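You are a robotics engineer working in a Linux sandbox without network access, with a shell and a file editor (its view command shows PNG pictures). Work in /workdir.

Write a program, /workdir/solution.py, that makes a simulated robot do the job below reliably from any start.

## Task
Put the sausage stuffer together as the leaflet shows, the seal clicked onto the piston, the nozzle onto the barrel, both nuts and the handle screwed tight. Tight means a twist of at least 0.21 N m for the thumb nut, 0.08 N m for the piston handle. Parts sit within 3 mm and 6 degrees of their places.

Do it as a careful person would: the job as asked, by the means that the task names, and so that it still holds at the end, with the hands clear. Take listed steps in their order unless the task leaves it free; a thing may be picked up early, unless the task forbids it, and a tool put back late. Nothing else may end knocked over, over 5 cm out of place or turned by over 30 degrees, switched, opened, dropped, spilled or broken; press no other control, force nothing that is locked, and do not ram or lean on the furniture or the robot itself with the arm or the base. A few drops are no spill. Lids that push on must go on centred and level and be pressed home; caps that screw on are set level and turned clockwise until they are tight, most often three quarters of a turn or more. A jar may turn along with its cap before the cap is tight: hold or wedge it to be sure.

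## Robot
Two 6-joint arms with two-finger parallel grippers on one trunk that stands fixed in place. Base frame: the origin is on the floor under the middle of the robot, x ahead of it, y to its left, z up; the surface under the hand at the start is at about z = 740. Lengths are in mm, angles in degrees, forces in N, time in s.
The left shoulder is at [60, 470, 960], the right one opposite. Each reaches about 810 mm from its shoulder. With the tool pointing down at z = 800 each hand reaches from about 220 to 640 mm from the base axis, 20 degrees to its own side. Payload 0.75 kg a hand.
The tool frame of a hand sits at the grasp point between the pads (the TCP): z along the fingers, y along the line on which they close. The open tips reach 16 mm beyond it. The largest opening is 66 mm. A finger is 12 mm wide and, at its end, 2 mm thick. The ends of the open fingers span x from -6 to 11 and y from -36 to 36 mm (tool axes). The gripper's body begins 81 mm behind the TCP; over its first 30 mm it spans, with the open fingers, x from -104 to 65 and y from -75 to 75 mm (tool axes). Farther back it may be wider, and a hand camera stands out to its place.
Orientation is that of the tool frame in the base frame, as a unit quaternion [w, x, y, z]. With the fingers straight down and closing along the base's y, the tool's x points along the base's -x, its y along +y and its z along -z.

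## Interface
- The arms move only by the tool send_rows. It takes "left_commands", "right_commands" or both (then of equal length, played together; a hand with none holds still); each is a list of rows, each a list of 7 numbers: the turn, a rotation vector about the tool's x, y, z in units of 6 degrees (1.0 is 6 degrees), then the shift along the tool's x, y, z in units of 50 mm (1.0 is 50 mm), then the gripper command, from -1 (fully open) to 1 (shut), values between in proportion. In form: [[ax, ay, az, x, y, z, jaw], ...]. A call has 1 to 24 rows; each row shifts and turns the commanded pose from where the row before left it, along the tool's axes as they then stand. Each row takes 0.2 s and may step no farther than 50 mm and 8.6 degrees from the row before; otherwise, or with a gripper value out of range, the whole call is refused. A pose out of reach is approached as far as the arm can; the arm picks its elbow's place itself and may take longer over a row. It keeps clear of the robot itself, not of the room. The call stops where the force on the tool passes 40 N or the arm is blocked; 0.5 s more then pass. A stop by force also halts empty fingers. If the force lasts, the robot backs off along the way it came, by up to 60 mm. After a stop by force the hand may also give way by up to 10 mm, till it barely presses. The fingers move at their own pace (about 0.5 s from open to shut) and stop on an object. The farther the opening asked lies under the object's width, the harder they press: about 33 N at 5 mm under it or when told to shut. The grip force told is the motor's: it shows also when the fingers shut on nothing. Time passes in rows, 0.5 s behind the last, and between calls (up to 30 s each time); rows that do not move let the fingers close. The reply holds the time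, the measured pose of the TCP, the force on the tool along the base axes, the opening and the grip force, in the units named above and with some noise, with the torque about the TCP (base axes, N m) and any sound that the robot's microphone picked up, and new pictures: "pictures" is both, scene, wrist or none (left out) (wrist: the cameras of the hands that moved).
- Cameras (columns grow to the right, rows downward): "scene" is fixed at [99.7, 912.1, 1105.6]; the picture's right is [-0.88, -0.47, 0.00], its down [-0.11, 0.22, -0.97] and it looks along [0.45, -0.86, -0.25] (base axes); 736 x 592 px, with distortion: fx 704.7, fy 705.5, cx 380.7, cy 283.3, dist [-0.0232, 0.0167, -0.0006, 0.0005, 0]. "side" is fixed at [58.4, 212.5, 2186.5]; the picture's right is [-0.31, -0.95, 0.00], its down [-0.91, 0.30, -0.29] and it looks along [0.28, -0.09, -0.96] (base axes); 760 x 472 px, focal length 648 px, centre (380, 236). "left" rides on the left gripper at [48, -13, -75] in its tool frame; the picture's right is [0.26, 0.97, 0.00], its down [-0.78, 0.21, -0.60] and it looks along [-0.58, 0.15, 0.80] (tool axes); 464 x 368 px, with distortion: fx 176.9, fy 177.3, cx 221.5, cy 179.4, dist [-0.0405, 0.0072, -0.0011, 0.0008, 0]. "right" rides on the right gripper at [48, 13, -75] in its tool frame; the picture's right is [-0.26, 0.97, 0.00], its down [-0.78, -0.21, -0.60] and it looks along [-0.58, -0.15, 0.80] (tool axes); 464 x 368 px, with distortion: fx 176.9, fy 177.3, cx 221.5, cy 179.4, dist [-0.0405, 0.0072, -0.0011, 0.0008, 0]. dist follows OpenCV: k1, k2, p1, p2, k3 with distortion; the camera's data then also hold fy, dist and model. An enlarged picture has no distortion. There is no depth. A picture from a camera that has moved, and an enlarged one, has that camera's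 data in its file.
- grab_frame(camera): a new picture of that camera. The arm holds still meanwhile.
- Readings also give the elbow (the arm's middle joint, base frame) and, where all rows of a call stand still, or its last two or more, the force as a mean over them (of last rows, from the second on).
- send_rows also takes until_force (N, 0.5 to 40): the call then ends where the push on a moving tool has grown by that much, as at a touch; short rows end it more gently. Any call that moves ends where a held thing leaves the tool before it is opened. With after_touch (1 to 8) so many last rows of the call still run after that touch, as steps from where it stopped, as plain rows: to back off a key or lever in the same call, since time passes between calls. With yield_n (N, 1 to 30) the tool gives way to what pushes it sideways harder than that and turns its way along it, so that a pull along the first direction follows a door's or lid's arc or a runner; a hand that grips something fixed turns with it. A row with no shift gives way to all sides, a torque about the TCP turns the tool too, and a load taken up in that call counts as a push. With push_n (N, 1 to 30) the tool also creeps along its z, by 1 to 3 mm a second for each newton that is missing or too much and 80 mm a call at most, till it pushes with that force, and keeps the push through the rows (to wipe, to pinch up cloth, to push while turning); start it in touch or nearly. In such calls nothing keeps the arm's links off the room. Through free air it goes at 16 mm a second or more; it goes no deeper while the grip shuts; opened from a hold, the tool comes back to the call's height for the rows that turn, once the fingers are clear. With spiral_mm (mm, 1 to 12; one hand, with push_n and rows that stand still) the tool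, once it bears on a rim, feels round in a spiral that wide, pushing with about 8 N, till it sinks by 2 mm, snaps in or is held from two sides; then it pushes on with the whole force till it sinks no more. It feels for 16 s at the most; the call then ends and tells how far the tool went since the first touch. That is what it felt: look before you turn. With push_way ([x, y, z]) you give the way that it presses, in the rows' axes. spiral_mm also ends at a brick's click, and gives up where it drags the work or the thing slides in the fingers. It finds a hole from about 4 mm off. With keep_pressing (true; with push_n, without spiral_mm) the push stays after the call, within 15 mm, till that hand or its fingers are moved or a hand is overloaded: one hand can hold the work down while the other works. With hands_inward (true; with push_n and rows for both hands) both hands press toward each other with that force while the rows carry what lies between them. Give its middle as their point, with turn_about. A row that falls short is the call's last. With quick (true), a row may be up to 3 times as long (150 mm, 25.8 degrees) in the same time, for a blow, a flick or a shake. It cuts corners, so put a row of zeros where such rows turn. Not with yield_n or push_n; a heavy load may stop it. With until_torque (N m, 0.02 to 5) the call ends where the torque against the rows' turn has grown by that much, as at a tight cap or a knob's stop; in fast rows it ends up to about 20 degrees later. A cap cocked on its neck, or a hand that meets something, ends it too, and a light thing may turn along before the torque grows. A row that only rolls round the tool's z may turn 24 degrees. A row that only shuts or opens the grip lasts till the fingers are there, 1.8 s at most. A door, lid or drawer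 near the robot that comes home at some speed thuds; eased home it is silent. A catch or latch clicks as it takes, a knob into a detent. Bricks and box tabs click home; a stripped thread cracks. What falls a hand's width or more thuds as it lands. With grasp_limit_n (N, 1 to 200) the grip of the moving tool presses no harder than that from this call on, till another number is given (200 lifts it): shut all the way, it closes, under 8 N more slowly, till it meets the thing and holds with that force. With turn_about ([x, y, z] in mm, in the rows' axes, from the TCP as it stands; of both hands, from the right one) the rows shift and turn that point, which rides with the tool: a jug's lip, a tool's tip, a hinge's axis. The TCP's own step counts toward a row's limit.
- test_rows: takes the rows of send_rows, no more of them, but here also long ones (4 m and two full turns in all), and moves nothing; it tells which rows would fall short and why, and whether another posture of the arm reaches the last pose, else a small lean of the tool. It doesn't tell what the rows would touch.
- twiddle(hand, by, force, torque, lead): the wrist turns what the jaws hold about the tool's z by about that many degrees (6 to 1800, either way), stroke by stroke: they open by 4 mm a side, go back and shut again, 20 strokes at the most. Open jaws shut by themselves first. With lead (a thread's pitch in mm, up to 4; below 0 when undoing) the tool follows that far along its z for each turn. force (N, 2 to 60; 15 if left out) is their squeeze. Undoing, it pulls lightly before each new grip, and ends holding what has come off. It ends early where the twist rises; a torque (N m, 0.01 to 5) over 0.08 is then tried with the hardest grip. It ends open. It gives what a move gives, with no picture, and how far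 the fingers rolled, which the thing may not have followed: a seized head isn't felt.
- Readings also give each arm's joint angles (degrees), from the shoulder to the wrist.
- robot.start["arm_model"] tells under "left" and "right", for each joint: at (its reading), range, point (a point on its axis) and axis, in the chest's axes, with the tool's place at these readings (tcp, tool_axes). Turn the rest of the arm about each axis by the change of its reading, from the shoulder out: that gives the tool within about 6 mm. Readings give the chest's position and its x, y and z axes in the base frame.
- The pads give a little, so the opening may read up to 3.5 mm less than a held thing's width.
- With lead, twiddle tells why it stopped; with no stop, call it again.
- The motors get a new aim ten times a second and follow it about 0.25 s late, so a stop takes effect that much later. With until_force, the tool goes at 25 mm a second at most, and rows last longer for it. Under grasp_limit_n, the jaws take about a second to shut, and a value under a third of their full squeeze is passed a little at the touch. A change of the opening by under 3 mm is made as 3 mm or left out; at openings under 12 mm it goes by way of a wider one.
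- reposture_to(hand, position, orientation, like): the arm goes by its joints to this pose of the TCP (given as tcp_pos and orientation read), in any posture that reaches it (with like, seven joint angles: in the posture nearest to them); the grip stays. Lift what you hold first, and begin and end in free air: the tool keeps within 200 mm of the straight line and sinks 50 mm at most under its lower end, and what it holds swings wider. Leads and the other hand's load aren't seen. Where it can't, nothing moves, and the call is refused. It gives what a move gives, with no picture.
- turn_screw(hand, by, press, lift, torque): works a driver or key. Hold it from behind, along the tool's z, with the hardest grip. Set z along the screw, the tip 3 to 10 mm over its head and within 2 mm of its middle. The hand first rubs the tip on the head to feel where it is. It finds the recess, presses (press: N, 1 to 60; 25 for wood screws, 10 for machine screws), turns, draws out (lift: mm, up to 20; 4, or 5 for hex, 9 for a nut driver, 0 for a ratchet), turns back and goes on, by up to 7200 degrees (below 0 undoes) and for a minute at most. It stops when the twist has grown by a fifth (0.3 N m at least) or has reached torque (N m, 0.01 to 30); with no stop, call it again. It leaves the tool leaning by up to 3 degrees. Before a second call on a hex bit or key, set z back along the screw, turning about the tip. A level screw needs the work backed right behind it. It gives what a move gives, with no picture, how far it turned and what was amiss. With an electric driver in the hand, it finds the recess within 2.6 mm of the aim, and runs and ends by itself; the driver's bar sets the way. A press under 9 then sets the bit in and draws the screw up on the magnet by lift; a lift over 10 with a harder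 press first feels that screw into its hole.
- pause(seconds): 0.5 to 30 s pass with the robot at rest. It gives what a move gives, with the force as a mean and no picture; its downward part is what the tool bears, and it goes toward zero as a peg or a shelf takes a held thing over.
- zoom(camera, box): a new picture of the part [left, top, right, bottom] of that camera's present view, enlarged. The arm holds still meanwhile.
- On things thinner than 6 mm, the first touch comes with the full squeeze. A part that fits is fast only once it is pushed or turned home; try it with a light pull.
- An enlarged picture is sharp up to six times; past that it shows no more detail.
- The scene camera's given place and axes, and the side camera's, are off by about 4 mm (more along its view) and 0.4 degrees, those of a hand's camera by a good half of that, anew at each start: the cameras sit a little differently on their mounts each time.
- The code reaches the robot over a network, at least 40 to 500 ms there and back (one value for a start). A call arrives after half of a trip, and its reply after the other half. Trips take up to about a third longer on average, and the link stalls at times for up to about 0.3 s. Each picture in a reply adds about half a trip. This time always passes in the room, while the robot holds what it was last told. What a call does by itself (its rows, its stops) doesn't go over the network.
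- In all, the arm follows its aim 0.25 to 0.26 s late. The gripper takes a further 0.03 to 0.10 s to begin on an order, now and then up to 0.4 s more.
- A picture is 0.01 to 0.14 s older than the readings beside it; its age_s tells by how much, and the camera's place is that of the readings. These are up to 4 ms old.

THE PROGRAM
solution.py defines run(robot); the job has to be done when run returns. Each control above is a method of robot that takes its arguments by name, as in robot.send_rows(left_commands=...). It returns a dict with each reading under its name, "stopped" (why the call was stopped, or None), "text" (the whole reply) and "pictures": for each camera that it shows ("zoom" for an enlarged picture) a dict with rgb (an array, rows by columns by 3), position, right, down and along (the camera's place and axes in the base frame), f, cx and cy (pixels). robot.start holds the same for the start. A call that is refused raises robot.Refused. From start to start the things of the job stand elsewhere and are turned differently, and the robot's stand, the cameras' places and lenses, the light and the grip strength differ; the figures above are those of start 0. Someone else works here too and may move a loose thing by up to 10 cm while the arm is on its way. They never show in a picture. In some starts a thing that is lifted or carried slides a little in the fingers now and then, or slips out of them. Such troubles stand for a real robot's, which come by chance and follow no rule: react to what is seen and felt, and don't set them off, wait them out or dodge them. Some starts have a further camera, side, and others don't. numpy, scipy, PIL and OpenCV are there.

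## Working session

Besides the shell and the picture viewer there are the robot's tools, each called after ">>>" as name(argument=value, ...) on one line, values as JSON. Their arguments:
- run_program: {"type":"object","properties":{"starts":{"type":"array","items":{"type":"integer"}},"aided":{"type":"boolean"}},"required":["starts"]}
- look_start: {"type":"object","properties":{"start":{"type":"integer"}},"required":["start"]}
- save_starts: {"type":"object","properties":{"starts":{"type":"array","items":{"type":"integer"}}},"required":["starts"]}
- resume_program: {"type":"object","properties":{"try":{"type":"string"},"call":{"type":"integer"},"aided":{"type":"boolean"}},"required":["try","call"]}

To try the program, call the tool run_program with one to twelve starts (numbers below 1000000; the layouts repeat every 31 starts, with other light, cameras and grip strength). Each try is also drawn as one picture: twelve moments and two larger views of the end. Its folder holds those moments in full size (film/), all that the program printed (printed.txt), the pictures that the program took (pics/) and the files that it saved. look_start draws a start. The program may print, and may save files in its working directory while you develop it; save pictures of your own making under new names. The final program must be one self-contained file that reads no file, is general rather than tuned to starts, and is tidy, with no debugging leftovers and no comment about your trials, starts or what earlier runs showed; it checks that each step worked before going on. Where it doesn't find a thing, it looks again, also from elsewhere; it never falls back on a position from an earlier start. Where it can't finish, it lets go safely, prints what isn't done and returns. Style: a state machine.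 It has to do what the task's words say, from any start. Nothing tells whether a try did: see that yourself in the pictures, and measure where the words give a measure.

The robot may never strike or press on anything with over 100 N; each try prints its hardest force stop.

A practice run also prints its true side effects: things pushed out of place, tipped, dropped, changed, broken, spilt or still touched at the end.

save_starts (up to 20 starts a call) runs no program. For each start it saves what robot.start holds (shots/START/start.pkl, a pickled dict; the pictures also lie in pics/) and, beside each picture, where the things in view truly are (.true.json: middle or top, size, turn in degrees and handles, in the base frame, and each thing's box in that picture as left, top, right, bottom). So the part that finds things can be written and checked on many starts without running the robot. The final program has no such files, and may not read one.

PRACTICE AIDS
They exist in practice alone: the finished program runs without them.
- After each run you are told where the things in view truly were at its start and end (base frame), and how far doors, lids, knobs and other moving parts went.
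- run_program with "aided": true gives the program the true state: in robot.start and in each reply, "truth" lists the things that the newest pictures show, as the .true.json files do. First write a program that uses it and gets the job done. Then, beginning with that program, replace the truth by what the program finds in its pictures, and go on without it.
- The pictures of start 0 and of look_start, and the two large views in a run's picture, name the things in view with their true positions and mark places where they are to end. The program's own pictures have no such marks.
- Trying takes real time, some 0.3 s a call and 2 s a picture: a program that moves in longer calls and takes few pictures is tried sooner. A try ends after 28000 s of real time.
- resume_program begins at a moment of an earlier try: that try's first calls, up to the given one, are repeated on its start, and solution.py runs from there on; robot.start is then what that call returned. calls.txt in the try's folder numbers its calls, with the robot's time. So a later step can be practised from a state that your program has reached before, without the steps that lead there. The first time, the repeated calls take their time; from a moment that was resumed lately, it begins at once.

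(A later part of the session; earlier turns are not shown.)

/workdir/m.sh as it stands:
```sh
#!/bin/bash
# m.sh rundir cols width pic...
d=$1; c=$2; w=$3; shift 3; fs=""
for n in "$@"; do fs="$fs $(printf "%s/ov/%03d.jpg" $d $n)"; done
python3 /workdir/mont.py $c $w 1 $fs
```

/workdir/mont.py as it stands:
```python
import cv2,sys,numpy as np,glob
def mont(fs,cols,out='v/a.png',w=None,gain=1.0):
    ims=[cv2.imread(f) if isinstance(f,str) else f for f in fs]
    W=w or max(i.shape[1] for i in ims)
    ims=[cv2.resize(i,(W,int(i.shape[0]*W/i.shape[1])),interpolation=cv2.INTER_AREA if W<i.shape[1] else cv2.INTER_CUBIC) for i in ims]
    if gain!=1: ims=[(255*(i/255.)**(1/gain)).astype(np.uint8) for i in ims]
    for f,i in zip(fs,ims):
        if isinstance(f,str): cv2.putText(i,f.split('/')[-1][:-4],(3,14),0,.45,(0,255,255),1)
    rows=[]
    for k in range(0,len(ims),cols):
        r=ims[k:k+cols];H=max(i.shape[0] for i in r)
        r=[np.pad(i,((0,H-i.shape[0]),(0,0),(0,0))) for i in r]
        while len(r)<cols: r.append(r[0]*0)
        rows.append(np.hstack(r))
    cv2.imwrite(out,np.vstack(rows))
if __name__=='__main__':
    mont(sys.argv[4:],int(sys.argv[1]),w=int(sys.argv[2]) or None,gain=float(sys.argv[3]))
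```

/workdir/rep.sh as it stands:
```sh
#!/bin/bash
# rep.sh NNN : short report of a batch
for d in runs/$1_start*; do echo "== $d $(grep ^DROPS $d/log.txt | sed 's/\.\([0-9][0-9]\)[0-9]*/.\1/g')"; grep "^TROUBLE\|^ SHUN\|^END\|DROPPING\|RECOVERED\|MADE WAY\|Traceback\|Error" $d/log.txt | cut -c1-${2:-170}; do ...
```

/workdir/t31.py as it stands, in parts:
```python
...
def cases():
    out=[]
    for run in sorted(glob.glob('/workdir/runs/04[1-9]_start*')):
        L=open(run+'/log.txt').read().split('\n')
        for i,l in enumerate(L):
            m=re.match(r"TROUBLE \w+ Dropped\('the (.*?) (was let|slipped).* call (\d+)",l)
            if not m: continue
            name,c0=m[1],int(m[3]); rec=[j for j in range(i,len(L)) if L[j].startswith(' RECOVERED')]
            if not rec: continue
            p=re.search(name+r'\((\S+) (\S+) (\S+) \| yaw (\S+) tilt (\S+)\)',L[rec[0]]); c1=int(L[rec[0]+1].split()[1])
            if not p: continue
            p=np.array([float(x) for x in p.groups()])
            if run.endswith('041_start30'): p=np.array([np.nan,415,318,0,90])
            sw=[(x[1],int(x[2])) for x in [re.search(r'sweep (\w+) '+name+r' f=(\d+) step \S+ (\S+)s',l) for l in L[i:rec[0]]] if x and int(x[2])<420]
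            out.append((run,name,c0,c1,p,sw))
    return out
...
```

>>> run_program(starts=[60,34,47,61,48,49,59,86,51,56,43,45])

```text
start 60: the program ran to its end; ended at 1242 s after 787 calls; force stops 0; side effects: none; picture: runs/044_start60/film.png
truly, at the start (base frame, mm): stuffer base middle [510.0, -179.0, 826.0], turned 101.0 degrees; stuffer barrel middle [558.0, 172.0, 799.0], turned -90.0 degrees; stuffer piston middle [587.0, -505.0, 836.0], turned 8.0 degrees; guide bridge middle [484.0, -496.0, 751.0], turned -82.0 degrees; sausage nozzle middle [437.0, 37.0, 764.0], turned -90.0 degrees; piston seal middle [550.0, -415.0, 750.0], turned 103.0 degrees; thumb nut middle [384.0, 264.0, 751.0], turned -89.0 degrees; thumb nut middle [377.0, -484.0, 754.0], turned 83.0 degrees; piston handle middle [324.0, -344.0, 755.0], turned -78.0 degrees; parts tray middle [495.0, 112.0, 752.0], turned -90.0 degrees; parts tray middle [498.0, -493.0, 745.0], turned -82.0 degrees
truly, at the end (base frame, mm): stuffer base middle [448.0, -183.0, 826.0], turned 138.0 degrees; stuffer barrel middle [459.0, -171.0, 814.0], turned 137.0 degrees; stuffer piston middle [447.0, -184.0, 855.0], turned 121.0 degrees; guide bridge middle [447.0, -184.0, 897.0], turned -42.0 degrees; sausage nozzle middle [520.0, -107.0, 781.0], turned 137.0 degrees; piston seal middle [447.0, -184.0, 777.0], turned 26.0 degrees; thumb nut middle [392.0, -133.0, 914.0], turned 171.0 degrees; thumb nut middle [503.0, -234.0, 914.0], turned -147.0 degrees; piston handle middle [447.0, -184.0, 953.0], turned 52.0 degrees; parts tray middle [499.0, -493.0, 745.0], turned -82.0 degrees
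SURVEY
BASE
BASE
BARREL
NOZZLE
SEAL
PISTON
BRIDGE
NUT
NUT
HANDLE
CHECK
the stuffer is together

start 34: the program ran to its end; ended at 1149 s after 742 calls; force stops 0; side effects: none; picture: runs/044_start34/film.png
truly, at the start (base frame, mm): stuffer base middle [501.0, -191.0, 826.0], turned -80.0 degrees; stuffer barrel middle [538.0, 195.0, 799.0], turned -94.0 degrees; stuffer piston middle [508.0, -588.0, 836.0], turned -94.0 degrees; guide bridge middle [368.0, -551.0, 751.0], turned -5.0 degrees; sausage nozzle middle [407.0, 70.0, 764.0], turned -94.0 degrees; piston seal middle [516.0, -468.0, 750.0], turned -94.0 degrees; thumb nut middle [358.0, 250.0, 754.0], turned -75.0 degrees; thumb nut middle [348.0, -338.0, 750.0], turned -131.0 degrees; piston handle middle [321.0, -440.0, 759.0], turned 79.0 degrees; parts tray middle [471.0, 140.0, 752.0], turned -94.0 degrees; parts tray middle [427.0, -522.0, 745.0], turned -94.0 degrees; oregano shaker middle [695.0, -451.0, 786.0], turned -90.0 degrees
truly, at the end (base frame, mm): stuffer base middle [498.0, -190.0, 826.0], turned -79.0 degrees; stuffer barrel middle [482.0, -194.0, 814.0], turned -80.0 degrees; stuffer piston middle [498.0, -192.0, 855.0], turned -147.0 degrees; guide bridge middle [499.0, -191.0, 897.0], turned 101.0 degrees; sausage nozzle middle [395.0, -208.0, 781.0], turned -81.0 degrees; piston seal middle [498.0, -192.0, 777.0], turned 18.0 degrees; thumb nut middle [513.0, -264.0, 914.0], turned 34.0 degrees; thumb nut middle [484.0, -117.0, 914.0], turned 57.0 degrees; piston handle middle [498.0, -192.0, 953.0], turned 43.0 degrees; parts tray middle [427.0, -522.0, 745.0], turned -94.0 degrees
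SURVEY
BASE
BARREL
NOZZLE
SEAL
PISTON
BRIDGE
NUT
NUT
HANDLE
CHECK
the stuffer is together

start 47: the program ran to its end; ended at 1192 s after 817 calls; force stops 0; side effects: none; picture: runs/044_start47/film.png
truly, at the start (base frame, mm): stuffer base middle [518.0, 74.0, 826.0], turned 110.0 degrees; stuffer barrel middle [570.0, 421.0, 799.0], turned -92.0 degrees; stuffer piston middle [556.0, -350.0, 836.0], turned -92.0 degrees; guide bridge middle [459.0, -286.0, 751.0], turned -92.0 degrees; sausage nozzle middle [444.0, 291.0, 764.0], turned -92.0 degrees; piston seal middle [567.0, -222.0, 750.0], turned -39.0 degrees; thumb nut middle [378.0, 404.0, 754.0], turned -92.0 degrees; thumb nut middle [366.0, -75.0, 750.0], turned 7.0 degrees; piston handle middle [359.0, -325.0, 759.0], turned -149.0 degrees; parts tray middle [505.0, 363.0, 752.0], turned -92.0 degrees; parts tray middle [474.0, -287.0, 745.0], turned -92.0 degrees
truly, at the end (base frame, mm): stuffer base middle [445.0, 112.0, 826.0], turned -150.0 degrees; stuffer barrel middle [437.0, 126.0, 814.0], turned -151.0 degrees; stuffer piston middle [446.0, 112.0, 855.0], turned 137.0 degrees; guide bridge middle [446.0, 111.0, 897.0], turned -150.0 degrees; sausage nozzle middle [394.0, 203.0, 781.0], turned -151.0 degrees; piston seal middle [446.0, 112.0, 777.0], turned 161.0 degrees; thumb nut middle [381.0, 74.0, 914.0], turned -54.0 degrees; thumb nut middle [510.0, 149.0, 914.0], turned -156.0 degrees; piston handle middle [446.0, 112.0, 953.0], turned -33.0 degrees; parts tray middle [505.0, 363.0, 752.0], turned -92.0 degrees; parts tray middle [474.0, -287.0, 745.0], turned -92.0 degrees
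SURVEY
BASE
BASE
BASE
BASE
BARREL
NOZZLE
SEAL
PISTON
BRIDGE
trouble: the bridge slipped out of the right hand
RECOVER
BRIDGE
NUT
NUT
HANDLE
CHECK
the stuffer is together

start 61: the program ran to its end; ended at 1624 s after 847 calls; force stops 0; side effects: none; picture: runs/044_start61/film.png
truly, at the start (base frame, mm): stuffer base middle [441.0, 105.0, 826.0], turned 2.0 degrees; stuffer barrel middle [462.0, 575.0, 799.0], turned -82.0 degrees; stuffer piston middle [450.0, -257.0, 836.0], turned -22.0 degrees; guide bridge middle [323.0, -195.0, 751.0], turned -101.0 degrees; sausage nozzle middle [361.0, 425.0, 764.0], turned -82.0 degrees; piston seal middle [486.0, -150.0, 750.0], turned -96.0 degrees; thumb nut middle [539.0, 500.0, 754.0], turned 144.0 degrees; thumb nut middle [406.0, -77.0, 754.0], turned 169.0 degrees; piston handle middle [246.0, -243.0, 759.0], turned -113.0 degrees; parts tray middle [395.0, -201.0, 745.0], turned -96.0 degrees; oregano shaker middle [645.0, -101.0, 786.0], turned -90.0 degrees; parts tray middle [408.0, 507.0, 752.0], turned -82.0 degrees; fennel shaker middle [645.0, -177.0, 786.0], turned -90.0 degrees; parmesan shaker middle [645.0, -253.0, 786.0], turned -90.0 degrees; parts tray middle [645.0, -215.0, 745.0], turned -90.0 degrees; checked napkin middle [711.0, 101.0, 764.0], its own corners [[616.0, 87.0, 741.0], [667.0, 185.0, 740.0], [750.0, 171.0, 741.0], [738.0, -29.0, 743.0]], 24% lying open
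truly, at the end (base frame, mm): stuffer base middle [323.0, 78.0, 826.0], turned 68.0 degrees; stuffer barrel middle [338.0, 72.0, 814.0], turned 67.0 degrees; stuffer piston middle [322.0, 78.0, 855.0], turned 92.0 degrees; guide bridge middle [322.0, 78.0, 897.0], turned -112.0 degrees; sausage nozzle middle [419.0, 37.0, 781.0], turned 67.0 degrees; piston seal middle [322.0, 78.0, 777.0], turned 167.0 degrees; thumb nut middle [351.0, 148.0, 914.0], turned 5.0 degrees; thumb nut middle [294.0, 9.0, 914.0], turned -57.0 degrees; piston handle middle [322.0, 78.0, 953.0], turned 162.0 degrees; parts tray middle [408.0, 507.0, 752.0], turned -82.0 degrees; parts tray middle [394.0, -201.0, 745.0], turned -96.0 degrees; chili shaker middle [645.0, -329.0, 786.0], turned -90.0 degrees
SURVEY
BASE
BASE
BASE
BASE
BASE
BARREL
NOZZLE
SEAL
PISTON
BRIDGE
NUT
NUT
HANDLE
CHECK
the stuffer is together

start 48: the program ran to its end; ended at 1414 s after 783 calls; force stops 0; side effects: none; picture: runs/044_start48/film.png
truly, at the start (base frame, mm): stuffer base middle [425.0, 28.0, 826.0], turned 62.0 degrees; stuffer barrel middle [437.0, 392.0, 799.0], turned -92.0 degrees; stuffer piston middle [399.0, -386.0, 836.0], turned -83.0 degrees; guide bridge middle [323.0, -317.0, 751.0], turned -84.0 degrees; sausage nozzle middle [312.0, 261.0, 764.0], turned -92.0 degrees; piston seal middle [416.0, -247.0, 750.0], turned -84.0 degrees; thumb nut middle [227.0, 338.0, 754.0], turned -106.0 degrees; thumb nut middle [251.0, -350.0, 754.0], turned -133.0 degrees; piston handle middle [236.0, -219.0, 759.0], turned -105.0 degrees; parts tray middle [338.0, -316.0, 745.0], turned -84.0 degrees; parts tray middle [372.0, 334.0, 752.0], turned -92.0 degrees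; oregano shaker middle [595.0, -251.0, 786.0], turned -90.0 degrees; fennel shaker middle [595.0, -327.0, 786.0], turned -90.0 degrees; parmesan shaker middle [595.0, -403.0, 786.0], turned -90.0 degrees
truly, at the end (base frame, mm): stuffer base middle [343.0, -9.0, 826.0], turned 113.0 degrees; stuffer barrel middle [359.0, -2.0, 814.0], turned 112.0 degrees; stuffer piston middle [343.0, -9.0, 855.0], turned -164.0 degrees; guide bridge middle [343.0, -9.0, 897.0], turned -67.0 degrees; sausage nozzle middle [440.0, 31.0, 781.0], turned 112.0 degrees; piston seal middle [343.0, -9.0, 777.0], turned -135.0 degrees; thumb nut middle [313.0, 60.0, 914.0], turned 49.0 degrees; thumb nut middle [372.0, -78.0, 914.0], turned 50.0 degrees; piston handle middle [343.0, -9.0, 953.0], turned -74.0 degrees; parts tray middle [338.0, -316.0, 745.0], turned -84.0 degrees; parts tray middle [372.0, 334.0, 752.0], turned -92.0 degrees; parmesan shaker middle [595.0, -403.0, 786.0], turned -90.0 degrees; chili shaker middle [595.0, -479.0, 786.0], turned -90.0 degrees; fennel shaker middle [595.0, -327.0, 786.0], turned -90.0 degrees; oregano shaker middle [595.0, -251.0, 786.0], turned -90.0 degrees; parts tray middle [595.0, -365.0, 745.0], turned -90.0 degrees
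SURVEY
BASE
BASE
BASE
BARREL
NOZZLE
SEAL
PISTON
BRIDGE
NUT
NUT
HANDLE
CHECK
the stuffer is together

start 49: the program ran to its end; ended at 1074 s after 761 calls; force stops 0; side effects: none; picture: runs/044_start49/film.png
truly, at the start (base frame, mm): stuffer base middle [486.0, 154.0, 826.0], turned 174.0 degrees; stuffer barrel middle [510.0, 474.0, 799.0], turned -97.0 degrees; stuffer piston middle [515.0, -293.0, 836.0], turned -22.0 degrees; guide bridge middle [434.0, -226.0, 751.0], turned -87.0 degrees; sausage nozzle middle [374.0, 354.0, 764.0], turned -97.0 degrees; piston seal middle [507.0, -134.0, 750.0], turned 165.0 degrees; thumb nut middle [467.0, 364.0, 754.0], turned -45.0 degrees; thumb nut middle [412.0, -45.0, 750.0], turned -84.0 degrees; piston handle middle [332.0, -129.0, 759.0], turned -1.0 degrees; parts tray middle [449.0, -225.0, 745.0], turned -87.0 degrees; oregano shaker middle [695.0, -151.0, 786.0], turned -90.0 degrees; fennel shaker middle [695.0, -227.0, 786.0], turned -90.0 degrees; parts tray middle [440.0, 422.0, 752.0], turned -97.0 degrees
truly, at the end (base frame, mm): stuffer base middle [386.0, 116.0, 826.0], turned -138.0 degrees; stuffer barrel middle [376.0, 129.0, 814.0], turned -139.0 degrees; stuffer piston middle [387.0, 117.0, 855.0], turned -143.0 degrees; guide bridge middle [387.0, 116.0, 897.0], turned -138.0 degrees; sausage nozzle middle [318.0, 195.0, 781.0], turned -139.0 degrees; piston seal middle [387.0, 117.0, 777.0], turned 10.0 degrees; thumb nut middle [443.0, 166.0, 914.0], turned 76.0 degrees; thumb nut middle [330.0, 66.0, 914.0], turned 57.0 degrees; piston handle middle [387.0, 117.0, 953.0], turned 67.0 degrees; parts tray middle [440.0, 422.0, 752.0], turned -97.0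 degrees; parts tray middle [449.0, -225.0, 745.0], turned -87.0 degrees
SURVEY
BASE
BASE
BASE
BARREL
NOZZLE
SEAL
PISTON
BRIDGE
NUT
NUT
HANDLE
CHECK
the stuffer is together

start 59: the program ran to its end; ended at 1135 s after 784 calls; force stops 0; side effects: none; picture: runs/044_start59/film.png
truly, at the start (base frame, mm): stuffer base middle [430.0, 83.0, 826.0], turned 156.0 degrees; stuffer barrel middle [511.0, 509.0, 799.0], turned -94.0 degrees; stuffer piston middle [537.0, -298.0, 836.0], turned -97.0 degrees; guide bridge middle [451.0, -229.0, 751.0], turned -86.0 degrees; sausage nozzle middle [381.0, 382.0, 764.0], turned -94.0 degrees; piston seal middle [530.0, -150.0, 750.0], turned -67.0 degrees; thumb nut middle [301.0, 416.0, 754.0], turned -10.0 degrees; thumb nut middle [327.0, -245.0, 754.0], turned 95.0 degrees; piston handle middle [351.0, -133.0, 759.0], turned -164.0 degrees; parts tray middle [444.0, 453.0, 752.0], turned -94.0 degrees; parts tray middle [466.0, -228.0, 745.0], turned -86.0 degrees
truly, at the end (base frame, mm): stuffer base middle [348.0, 46.0, 826.0], turned 104.0 degrees; stuffer barrel middle [364.0, 50.0, 814.0], turned 103.0 degrees; stuffer piston middle [347.0, 47.0, 855.0], turned 114.0 degrees; guide bridge middle [348.0, 47.0, 897.0], turned -76.0 degrees; sausage nozzle middle [450.0, 70.0, 781.0], turned 103.0 degrees; piston seal middle [347.0, 47.0, 777.0], turned 108.0 degrees; thumb nut middle [330.0, 119.0, 914.0], turned 57.0 degrees; thumb nut middle [365.0, -27.0, 914.0], turned -121.0 degrees; piston handle middle [347.0, 47.0, 953.0], turned 144.0 degrees; parts tray middle [444.0, 453.0, 752.0], turned -94.0 degrees; parts tray middle [466.0, -228.0, 745.0], turned -86.0 degrees
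SURVEY
BASE
BASE
BARREL
NOZZLE
SEAL
trouble: the seal slipped out of the right hand
RECOVER
SEAL
PISTON
BRIDGE
NUT
NUT
HANDLE
CHECK
the stuffer is together

start 86: the program ran to its end; ended at 1329 s after 770 calls; force stops 1, the hardest at 40 N; side effects: none; picture: runs/044_start86/film.png
truly, at the start (base frame, mm): stuffer base middle [362.0, 10.0, 826.0], turned -52.0 degrees; stuffer barrel middle [433.0, 417.0, 799.0], turned -92.0 degrees; stuffer piston middle [427.0, -395.0, 836.0], turned -88.0 degrees; guide bridge middle [325.0, -338.0, 751.0], turned -88.0 degrees; sausage nozzle middle [307.0, 287.0, 764.0], turned -92.0 degrees; piston seal middle [423.0, -275.0, 750.0], turned -88.0 degrees; thumb nut middle [315.0, 448.0, 754.0], turned 81.0 degrees; thumb nut middle [410.0, -148.0, 750.0], turned 138.0 degrees; piston handle middle [227.0, -392.0, 759.0], turned -105.0 degrees; parts tray middle [367.0, 359.0, 752.0], turned -92.0 degrees; parts tray middle [340.0, -338.0, 745.0], turned -88.0 degrees; oregano shaker middle [595.0, -251.0, 786.0], turned -90.0 degrees; fennel shaker middle [595.0, -327.0, 786.0], turned -90.0 degrees; checked napkin middle [661.0, -49.0, 764.0], its own corners [[566.0, -63.0, 741.0], [617.0, 35.0, 740.0], [700.0, 21.0, 741.0], [688.0, -179.0, 743.0]], 24% lying open
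truly, at the end (base frame, mm): stuffer base middle [331.0, -21.0, 826.0], turned -42.0 degrees; stuffer barrel middle [319.0, -33.0, 814.0], turned -44.0 degrees; stuffer piston middle [331.0, -21.0, 855.0], turned 114.0 degrees; guide bridge middle [331.0, -21.0, 897.0], turned -42.0 degrees; sausage nozzle middle [258.0, -97.0, 781.0], turned -44.0 degrees; piston seal middle [331.0, -21.0, 777.0], turned 117.0 degrees; thumb nut middle [275.0, 30.0, 914.0], turned 173.0 degrees; thumb nut middle [386.0, -71.0, 914.0], turned 56.0 degrees; piston handle middle [331.0, -21.0, 953.0], turned 165.0 degrees; parts tray middle [340.0, -338.0, 745.0], turned -88.0 degrees; parts tray middle [367.0, 359.0, 752.0], turned -92.0 degrees; parmesan shaker middle [595.0, -403.0, 786.0], turned -90.0 degrees; chili shaker middle [595.0, -479.0, 786.0], turned -90.0 degrees; fennel shaker middle [595.0, -327.0, 786.0], turned -90.0 degrees; parts tray middle [595.0, -365.0, 745.0], turned -90.0 degrees; oregano shaker middle [595.0, -251.0, 786.0], turned -90.0 degrees
SURVEY
BASE
BASE
BASE
BARREL
NOZZLE
SEAL
PISTON
BRIDGE
NUT
NUT
HANDLE
trouble: the handle is not where it was
RECOVER
HANDLE
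CHECK
the stuffer is together

start 51: the program ran to its end; ended at 1314 s after 837 calls; force stops 0; side effects: none; picture: runs/044_start51/film.png
truly, at the start (base frame, mm): stuffer base middle [514.0, 10.0, 826.0], turned -110.0 degrees; stuffer barrel middle [470.0, 455.0, 799.0], turned -104.0 degrees; stuffer piston middle [482.0, -349.0, 836.0], turned 59.0 degrees; guide bridge middle [397.0, -277.0, 751.0], turned -89.0 degrees; sausage nozzle middle [320.0, 353.0, 764.0], turned -104.0 degrees; piston seal middle [481.0, -200.0, 750.0], turned -55.0 degrees; thumb nut middle [462.0, 354.0, 754.0], turned -165.0 degrees; thumb nut middle [343.0, -103.0, 750.0], turned -140.0 degrees; piston handle middle [318.0, -345.0, 759.0], turned -120.0 degrees; parts tray middle [412.0, -276.0, 745.0], turned -89.0 degrees
truly, at the end (base frame, mm): stuffer base middle [378.0, 50.0, 826.0], turned -123.0 degrees; stuffer barrel middle [364.0, 59.0, 814.0], turned -124.0 degrees; stuffer piston middle [378.0, 50.0, 855.0], turned 54.0 degrees; guide bridge middle [379.0, 49.0, 897.0], turned -123.0 degrees; sausage nozzle middle [291.0, 108.0, 781.0], turned -124.0 degrees; piston seal middle [378.0, 50.0, 777.0], turned 114.0 degrees; thumb nut middle [419.0, 113.0, 914.0], turned -46.0 degrees; thumb nut middle [338.0, -13.0, 914.0], turned -5.0 degrees; piston handle middle [378.0, 50.0, 953.0], turned -36.0 degrees; parts tray middle [394.0, 411.0, 752.0], turned -104.0 degrees; parts tray middle [412.0, -276.0, 745.0], turned -89.0 degrees; chili shaker middle [645.0, -429.0, 786.0], turned -90.0 degrees; parmesan shaker middle [645.0, -353.0, 786.0], turned -90.0 degrees
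SURVEY
BASE
BASE
trouble: the base is not where it was drawn to
RECOVER
BASE
BASE
BARREL
NOZZLE
SEAL
PISTON
BRIDGE
NUT
NUT
HANDLE
CHECK
the stuffer is together

start 56: the program ran to its end; ended at 1299 s after 822 calls; force stops 0; side effects: none; picture: runs/044_start56/film.png
truly, at the start (base frame, mm): stuffer base middle [364.0, -71.0, 826.0], turned -173.0 degrees; stuffer barrel middle [417.0, 271.0, 799.0], turned -87.0 degrees; stuffer piston middle [428.0, -506.0, 836.0], turned -115.0 degrees; guide bridge middle [330.0, -412.0, 751.0], turned -90.0 degrees; sausage nozzle middle [302.0, 130.0, 764.0], turned -87.0 degrees; piston seal middle [409.0, -374.0, 750.0], turned 62.0 degrees; thumb nut middle [310.0, 326.0, 754.0], turned 68.0 degrees; thumb nut middle [301.0, -260.0, 751.0], turned 48.0 degrees; piston handle middle [283.0, -478.0, 759.0], turned -86.0 degrees; parts tray middle [356.0, 208.0, 752.0], turned -87.0 degrees; parts tray middle [345.0, -412.0, 745.0], turned -90.0 degrees; checked napkin middle [661.0, -149.0, 764.0], its own corners [[566.0, -163.0, 741.0], [617.0, -65.0, 740.0], [700.0, -79.0, 741.0], [688.0, -279.0, 743.0]], 24% lying open; oregano shaker middle [595.0, -351.0, 786.0], turned -90.0 degrees; leaflet middle [715.0, 190.0, 873.0], turned -101.0 degrees; fennel shaker middle [595.0, -427.0, 786.0], turned -90.0 degrees
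truly, at the end (base frame, mm): stuffer base middle [336.0, -45.0, 826.0], turned 168.0 degrees; stuffer barrel middle [339.0, -29.0, 814.0], turned 167.0 degrees; stuffer piston middle [336.0, -45.0, 855.0], turned 109.0 degrees; guide bridge middle [336.0, -45.0, 897.0], turned 168.0 degrees; sausage nozzle middle [360.0, 57.0, 781.0], turned 166.0 degrees; piston seal middle [336.0, -45.0, 777.0], turned 103.0 degrees; thumb nut middle [262.0, -29.0, 914.0], turned -138.0 degrees; thumb nut middle [409.0, -60.0, 914.0], turned 165.0 degrees; piston handle middle [336.0, -45.0, 953.0], turned -22.0 degrees; parts tray middle [345.0, -413.0, 745.0], turned -90.0 degrees; parts tray middle [353.0, 212.0, 752.0], turned -87.0 degrees; fennel shaker middle [595.0, -427.0, 786.0], turned -90.0 degrees; oregano shaker middle [595.0, -351.0, 786.0], turned -90.0 degrees; parmesan shaker middle [595.0, -503.0, 786.0], turned -90.0 degrees; chili shaker middle [595.0, -579.0, 786.0], turned -90.0 degrees; parts tray middle [595.0, -465.0, 745.0], turned -90.0 degrees
SURVEY
BASE
BASE
BARREL
NOZZLE
trouble: the nozzle and the barrel can't be seen together
RECOVER
NOZZLE
trouble: the nozzle and the barrel can't be seen together
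RECOVER
NOZZLE
SEAL
PISTON
BRIDGE
NUT
NUT
HANDLE
trouble: the handle is not where it was
RECOVER
HANDLE
CHECK
the stuffer is together

start 43: the program ran to its end; ended at 1171 s after 713 calls; force stops 0; side effects: none; picture: runs/044_start43/film.png
truly, at the start (base frame, mm): stuffer base middle [420.0, 57.0, 826.0], turned 170.0 degrees; stuffer barrel middle [460.0, 447.0, 799.0], turned -99.0 degrees; stuffer piston middle [463.0, -317.0, 836.0], turned -176.0 degrees; guide bridge middle [384.0, -274.0, 751.0], turned -90.0 degrees; sausage nozzle middle [320.0, 332.0, 764.0], turned -99.0 degrees; piston seal middle [469.0, -196.0, 750.0], turned 65.0 degrees; thumb nut middle [254.0, 475.0, 754.0], turned 9.0 degrees; thumb nut middle [326.0, -182.0, 754.0], turned -1.0 degrees; piston handle middle [284.0, -267.0, 759.0], turned 93.0 degrees; parts tray middle [389.0, 398.0, 752.0], turned -99.0 degrees; parts tray middle [399.0, -274.0, 745.0], turned -90.0 degrees; leaflet middle [721.0, 356.0, 873.0], turned -86.0 degrees
truly, at the end (base frame, mm): stuffer base middle [323.0, -9.0, 826.0], turned 145.0 degrees; stuffer barrel middle [332.0, 5.0, 814.0], turned 144.0 degrees; stuffer piston middle [322.0, -9.0, 855.0], turned 179.0 degrees; guide bridge middle [322.0, -9.0, 897.0], turned -35.0 degrees; sausage nozzle middle [384.0, 76.0, 781.0], turned 144.0 degrees; piston seal middle [322.0, -9.0, 777.0], turned -174.0 degrees; thumb nut middle [261.0, 34.0, 914.0], turned -21.0 degrees; thumb nut middle [384.0, -52.0, 914.0], turned 165.0 degrees; piston handle middle [322.0, -9.0, 953.0], turned 149.0 degrees; parts tray middle [389.0, 398.0, 752.0], turned -99.0 degrees; parts tray middle [396.0, -274.0, 745.0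], turned -90.0 degrees; chili shaker middle [645.0, -429.0, 786.0], turned -90.0 degrees; parmesan shaker middle [645.0, -353.0, 786.0], turned -90.0 degrees
SURVEY
BASE
BASE
BASE
BARREL
NOZZLE
SEAL
PISTON
BRIDGE
NUT
NUT
HANDLE
CHECK
the stuffer is together

start 45: the program ran to its end; ended at 1105 s after 717 calls; force stops 0; side effects: none; picture: runs/044_start45/film.png
truly, at the start (base frame, mm): stuffer base middle [437.0, -32.0, 826.0], turned -111.0 degrees; stuffer barrel middle [473.0, 348.0, 799.0], turned -91.0 degrees; stuffer piston middle [478.0, -413.0, 836.0], turned -81.0 degrees; guide bridge middle [370.0, -369.0, 751.0], turned -81.0 degrees; sausage nozzle middle [350.0, 215.0, 764.0], turned -91.0 degrees; piston seal middle [455.0, -256.0, 750.0], turned -46.0 degrees; thumb nut middle [278.0, 337.0, 754.0], turned -128.0 degrees; thumb nut middle [305.0, -398.0, 754.0], turned -40.0 degrees; piston handle middle [270.0, -272.0, 759.0], turned 136.0 degrees; parts tray middle [409.0, 289.0, 752.0], turned -91.0 degrees; parts tray middle [385.0, -367.0, 745.0], turned -81.0 degrees; leaflet middle [701.0, 248.0, 873.0], turned -90.0 degrees
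truly, at the end (base frame, mm): stuffer base middle [388.0, -39.0, 826.0], turned -69.0 degrees; stuffer barrel middle [373.0, -44.0, 814.0], turned -70.0 degrees; stuffer piston middle [388.0, -39.0, 855.0], turned 32.0 degrees; guide bridge middle [389.0, -39.0, 897.0], turned 111.0 degrees; sausage nozzle middle [290.0, -75.0, 781.0], turned -70.0 degrees; piston seal middle [388.0, -39.0, 777.0], turned -169.0 degrees; thumb nut middle [362.0, 31.0, 914.0], turned -55.0 degrees; thumb nut middle [415.0, -109.0, 914.0], turned 46.0 degrees; piston handle middle [388.0, -39.0, 953.0], turned -118.0 degrees; parts tray middle [385.0, -367.0, 745.0], turned -81.0 degrees; parts tray middle [409.0, 290.0, 752.0], turned -91.0 degrees; parmesan shaker middle [645.0, -453.0, 786.0], turned -90.0 degrees; fennel shaker middle [645.0, -377.0, 786.0], turned -90.0 degrees
SURVEY
BASE
BASE
BASE
BARREL
NOZZLE
SEAL
PISTON
BRIDGE
NUT
NUT
HANDLE
CHECK
the stuffer is together
```

```bash
cd /workdir; sed -i "s#for run in sorted(glob.glob('/workdir/runs/04\[1-9\]_start\*')):#for run in sorted(f[:-8] for f in glob.glob('/workdir/runs/04[1-9]_start*/log.txt')):#" t31.py; cp -r src src_044; ./rep.sh 044 150 | grep -v "^END" ; grep -B6 -A2 "force" runs/044_start86/log.txt | grep -v "roll\|regrip" | cut -c1-260 | head -20
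```

```text
== runs/044_start34 
== runs/044_start43 
  MADE WAY left go > fit_screw > start_thread > claim
== runs/044_start45 
  MADE WAY right go > fit_screw > start_thread > claim
== runs/044_start47 
TROUBLE BRIDGE Dropped('the bridge slipped out of the right hand') call 282
 RECOVERED BRIDGE bridge(461.8 -297.3 743.9 | yaw -3.1 tilt 0.2)
== runs/044_start48 
  MADE WAY right go > fit_screw > start_thread > claim
  MADE WAY left go > fit_screw > start_thread > claim
== runs/044_start49 
  MADE WAY right go > fit_screw > start_thread > claim
== runs/044_start51 
TROUBLE BASE Trouble('the base is not where it was drawn to') call 88
 RECOVERED BASE barrel(486.3 460.6 744.3 | yaw 166.2 tilt 0.2)
  MADE WAY right go > fit_screw > start_thread > claim
  MADE WAY left go > fit_screw > start_thread > claim
  MADE WAY right go > fit_screw > start_thread > claim
== runs/044_start56 
TROUBLE NOZZLE Trouble("the nozzle and the barrel can't be seen together") call 115
 RECOVERED NOZZLE nozzle(351.6 411.4 1049.9 | yaw 167.8 tilt 3.1); second nut(301.6 -261.6 741.9 | yaw 19.1 tilt 8.1)
TROUBLE NOZZLE Trouble("the nozzle and the barrel can't be seen together") call 156
 RECOVERED NOZZLE nozzle(458.9 281.4 761.6 | yaw -140.3 tilt 5.8); second nut(302.9 -261.8 741.8 | yaw 18.9 tilt 8.2)
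  MADE WAY right go > fit_screw > start_thread > claim
TROUBLE HANDLE Trouble('the handle is not where it was') call 612
 RECOVERED HANDLE handle(369.6 -448.5 744.0 | yaw 97.2 tilt 0.0)
  MADE WAY left go > fit_screw > start_thread > claim
== runs/044_start59 
TROUBLE SEAL Dropped('the seal slipped out of the right hand') call 179
 RECOVERED SEAL seal(522.6 -139.5 744.0 | yaw 0.7 tilt 0.1)
  MADE WAY right go > fit_screw > start_thread > claim
  MADE WAY right go > fit_screw > start_thread > claim
== runs/044_start60 
== runs/044_start61 
  MADE WAY right go > fit_screw > start_thread > claim
  MADE WAY left go > fit_screw > start_thread > claim
  MADE WAY right go > fit_screw > start_thread > claim
== runs/044_start86 
  MADE WAY left go > fit_screw > start_thread > claim
TROUBLE HANDLE Trouble('the handle is not where it was') call 562
 RECOVERED HANDLE handle(279.4 -412.5 744.0 | yaw 75.8 tilt 0.1)
  MADE WAY left go > fit_screw > start_thread > claim
  pic 170 scene f=4171: base 0.89 n138 s2.0 w2 5.8 7.6 -5.2 0.0 -0.0 -0.2; first nut 0.61 n153 s3.1 w2 2.2 -0.3 -0.4 0.1 0.2 -0.0
  pic 171 left f=443: base 0.91 n73 s0.6 w1 -0.2 0.0 -0.6 0.0 0.0 -0.0; first nut 0.88 n124 s1.5 w2 -0.2 0.1 1.0 -0.0 -0.1 -0.1
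  pic 172 right f=895: base 0.71 n61 s0.3 w3 0.1 -0.1 0.2 0.0 -0.0 -0.0; first nut 0.65 n121 s1.8 w1 -0.3 0.5 0.5 0.1 0.1 0.0
  pic 173 right f=1059: base 0.76 n29 s0.8 w4 0.7 -0.3 -0.8 0.0 -0.1 0.1; first nut REJECT 0.20 n99 s0.4 w2 -0.1 0.1 -0.1 -0.0 0.0 0.0
  pic 174 right f=1046: base 0.59 n45 s0.9 w3 0.8 0.3 0.5 0.0 -0.0 0.1; first nut REJECT 0.24 n103 s0.4 w2 -0.1 0.0 0.3 -0.0 0.0 0.0
  lined up sd[0.3 0.2 0.3 0.2 0.2 0.3] first nut h 11.4 (0.2 -0.2 11.4 | yaw -0.0 tilt 0.5) F [-0.4  1.3 -1.1] open 26.9 call 360
  call 361 send_rows stopped in row 3 (left hand): the force on the tool passed its limit at 40 N (the readings are from after the stop); the commanded pose is now the measured one stopped in row 3 (left hand): the force on the tool passed its limit at 40 N (t
  push(6, 3) first nut h 7.4 (0.5 -0.4 7.4 | yaw -0.2 tilt 0.2) F [-1.6  1.4 -1.2] open 26.9 call 361
  started first nut h 6.7 (0.5 0.1 6.7 | yaw 80.1 tilt 0.8) F [-0.6  0.4 -2. ] open 26.9 call 364
```

```bash
cd /workdir && for s in 86 51 56; do echo "== $s"; grep -B7 "^TROUBLE" runs/044_start$s/log.txt | grep -v "SAVED" | cut -c1-190; done
```

```text
== 86
   roll 2 True q5 -64 M 0.48 F [ 1.6 -0.1  0.6] open 26.9
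  pic 204 right f=443: base 0.77 n303 s0.5 w2 0.0 0.3 -0.1 -0.0 0.0 0.0; second nut 0.71 n118 s0.6 w3 0.4 0.0 -0.1 0.1 -0.2 0.8
STATE HANDLE clock 949 real 1501
 REACH handle right cost 7.5 lean 33 (228.9 -392.0 744.0 | yaw 74.8 tilt 0.1) to (429.4 -279.1 744.0 | yaw 95.9 tilt 0.0) call 558
  pic 205 right f=435: handle 0.78 n203 s1.0 w2 -0.7 -0.4 0.3 0.0 0.1 0.0
  pic 206 right f=320: handle* REJECT 0.07 n199 s1.6 w22 -9.6 6.8 0.1 -0.0 0.0 5.0
TROUBLE HANDLE Trouble('the handle is not where it was') call 562
== 51
  call 75 send_rows stopped in row 24 (left hand): the held thing left the tool; the commanded pose is now the measured one stopped in row 24 (left hand): the held thing left the tool; the c
  pic 81 scene f=2368: base REJECT 0.22 n702 s2.2 w29 -14.0 -11.9 -2.6 0.0 -0.1 11.0
  pic 82 left f=167: base REJECT 0.15 n274 s2.1 w14 -32.1 -1.6 1.0 -0.0 0.0 18.2
  pic 83 left f=167: base REJECT 0.04 n343 s3.0 w19 20.3 13.4 -0.1 -0.0 0.1 -16.4
  pic 84 left f=248: base REJECT 0.09 n434 s1.8 w21 -27.0 1.5 0.5 -0.0 -0.1 17.1
  pic 85 left f=271: base REJECT 0.18 n334 s3.2 w17 -37.6 -6.3 0.6 0.0 0.1 17.2
  pic 86 left f=397: base REJECT 0.12 n447 s2.2 w19 -28.8 -5.8 -1.8 -0.1 -0.1 22.9
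TROUBLE BASE Trouble('the base is not where it was drawn to') call 88
== 56
  pic 90 left f=498: barrel 0.86 n234 s1.3 w3 -0.8 0.4 0.8 -0.1 0.1 -0.1
  pic 91 left f=259: nozzle 0.80 n125 s2.3 w17 -3.8 0.0 -0.0 -0.4 12.4 -0.2
  pic 92 scene f=3781: barrel 0.86 n293 s1.0 w1 2.1 1.2 1.0 -0.0 0.0 0.0; nozzle REJECT 0.09 n255 s2.3 w5 1.1 -1.1 0.7 -0.7 -1.0 0.1
  pic 93 right f=801: barrel 0.84 n438 s1.5 w6 -0.6 -0.0 1.1 0.3 -0.1 0.0; nozzle REJECT 0.10 n168 s1.0 w3 -0.2 -0.6 0.9 -0.2 0.4 0.0
  pic 94 right f=816: barrel 0.84 n324 s0.7 w3 -0.1 0.2 1.1 0.0 -0.0 0.0; nozzle REJECT 0.10 n157 s1.4 w3 1.0 0.6 1.5 0.2 0.3 0.0
  pic 95 right f=789: barrel 1.10 n217 s0.4 w8 0.8 -0.2 0.3 0.0 -0.1 -0.0; nozzle REJECT 0.02 n78 s0.2 w3 -0.0 0.0 -0.1 0.1 -0.2 -0.0
  pic 96 right f=585: barrel 0.69 n190 s0.6 w4 -0.4 -0.7 0.2 -0.0 0.1 0.0; nozzle REJECT 0.06 n114 s0.9 w3 0.5 0.0 1.0 -0.1 0.3 -0.0
TROUBLE NOZZLE Trouble("the nozzle and the barrel can't be seen together") call 115
--
  pic 110 right f=833: barrel 0.88 n441 s0.5 w3 0.1 0.4 0.3 0.1 0.0 0.0; nozzle REJECT 0.10 n141 s1.2 w2 0.8 0.1 0.8 0.0 0.2 -0.0
  pic 111 right f=833: barrel 0.86 n327 s0.4 w2 0.2 0.1 0.4 0.0 -0.0 0.0; nozzle REJECT 0.03 n155 s1.3 w2 1.0 0.2 1.0 0.0 0.1 -0.0
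  pic 112 scene f=3792: barrel 0.79 n200 s0.3 w1 0.1 0.1 0.1 -0.0 -0.0 0.0; nozzle REJECT -0.01 n251 s0.7 w4 0.9 0.3 0.2 0.1 -0.6 -0.1
  pic 113 right f=842: barrel 0.83 n325 s0.2 w1 0.0 0.1 0.2 0.0 -0.0 -0.0; nozzle REJECT 0.03 n159 s1.2 w2 1.0 0.1 0.8 -0.1 0.1 -0.1
  pic 114 right f=842: barrel 0.82 n334 s0.4 w1 0.0 -0.0 0.1 0.0 -0.0 -0.0; nozzle REJECT 0.03 n157 s1.3 w2 1.0 0.1 1.0 -0.0 0.2 -0.0
  pic 115 right f=842: barrel 0.88 n448 s0.6 w3 -0.3 0.4 0.2 0.1 0.0 -0.0; nozzle REJECT 0.18 n125 s1.2 w2 0.6 0.1 1.2 0.1 0.4 0.0
  pic 116 right f=839: barrel 1.11 n214 s0.3 w4 0.1 0.1 0.3 -0.0 -0.0 -0.0; nozzle REJECT -0.01 n67 s0.1 w2 -0.0 0.0 -0.0 -0.0 -0.0 -0.0
TROUBLE NOZZLE Trouble("the nozzle and the barrel can't be seen together") call 156
--
   roll 2 True q5 -56 M 0.51 F [ 0.1 -0.5 -0.7] open 26.9
  pic 247 scene f=3813: base 0.93 n103 s0.5 w2 -2.6 -1.3 -1.4 0.0 0.0 -0.0; second nut 0.61 n126 s0.7 w3 -1.2 0.8 -0.1 0.2 0.4 0.3
STATE HANDLE clock 950 real 1533
 REACH handle right cost 1.7 lean 0 (286.7 -478.2 744.1 | yaw 94.8 tilt 0.1) to (336.3 -45.0 938.4 | yaw 168.0 tilt 0.0) call 607
  pic 248 right f=449: handle 0.72 n221 s1.4 w2 -0.8 0.2 -0.1 -0.0 0.1 0.1
  pic 249 right f=336: handle* REJECT 0.08 n227 s2.5 w24 -6.5 -18.6 0.0 0.0 -0.0 1.4
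TROUBLE HANDLE Trouble('the handle is not where it was') call 612
```

```bash
cd /workdir && grep -B12 "pic 91 " runs/044_start56/log.txt | cut -c1-170; ./m.sh runs/044_start56 4 400 86 88 89 91 92 93 94 96
```

```text
  pic 84 scene f=2142: base 0.79 n1004 s0.7 w1 0.7 0.3 0.4 -0.0 -0.1 0.1; barrel 0.97 n521 s0.8 w2 1.1 0.4 0.9 -0.1 -0.1 0.3
 SEATED barrel True [0.4 0.7 0.3] (0.4 0.6 19.4 | yaw -0.3 tilt 0.0)
SAVED 84 at call 84
STATE NOZZLE clock 129 real 212
 REACH nozzle left cost 0.2 lean 15 (351.2 135.0 763.9 | yaw -176.6 tilt 0.1) to (346.8 11.8 781.3 | yaw 78.7 tilt 0.1) call 84
  pic 85 left f=443: nozzle 1.01 n160 s1.4 w3 -0.3 -0.9 0.7 -0.1 -0.1 -0.1
  pic 86 left f=318: nozzle 0.99 n174 s1.0 w2 -0.2 -0.2 0.2 0.0 -0.2 0.0
  pic 87 left f=346: nozzle 0.97 n210 s0.8 w2 0.0 -0.1 0.0 -0.0 -0.2 0.0
  gripped tool (305.4 131.6 769.8 | yaw -176.9 tilt 165.5) open 17.5 F [ 0.2 -0.9  1.8] M [ 0.02 -0.03  0.03] call 97
  pic 88 left f=257: nozzle 0.82 n155 s0.2 w9 -0.1 -0.1 -0.4 -0.1 -0.5 0.1
  pic 89 left f=259: nozzle 0.81 n157 s0.2 w5 0.0 0.1 -0.2 -0.1 -0.2 -0.0
  pic 90 left f=498: barrel 0.86 n234 s1.3 w3 -0.8 0.4 0.8 -0.1 0.1 -0.1
  pic 91 left f=259: nozzle 0.80 n125 s2.3 w17 -3.8 0.0 -0.0 -0.4 12.4 -0.2
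```

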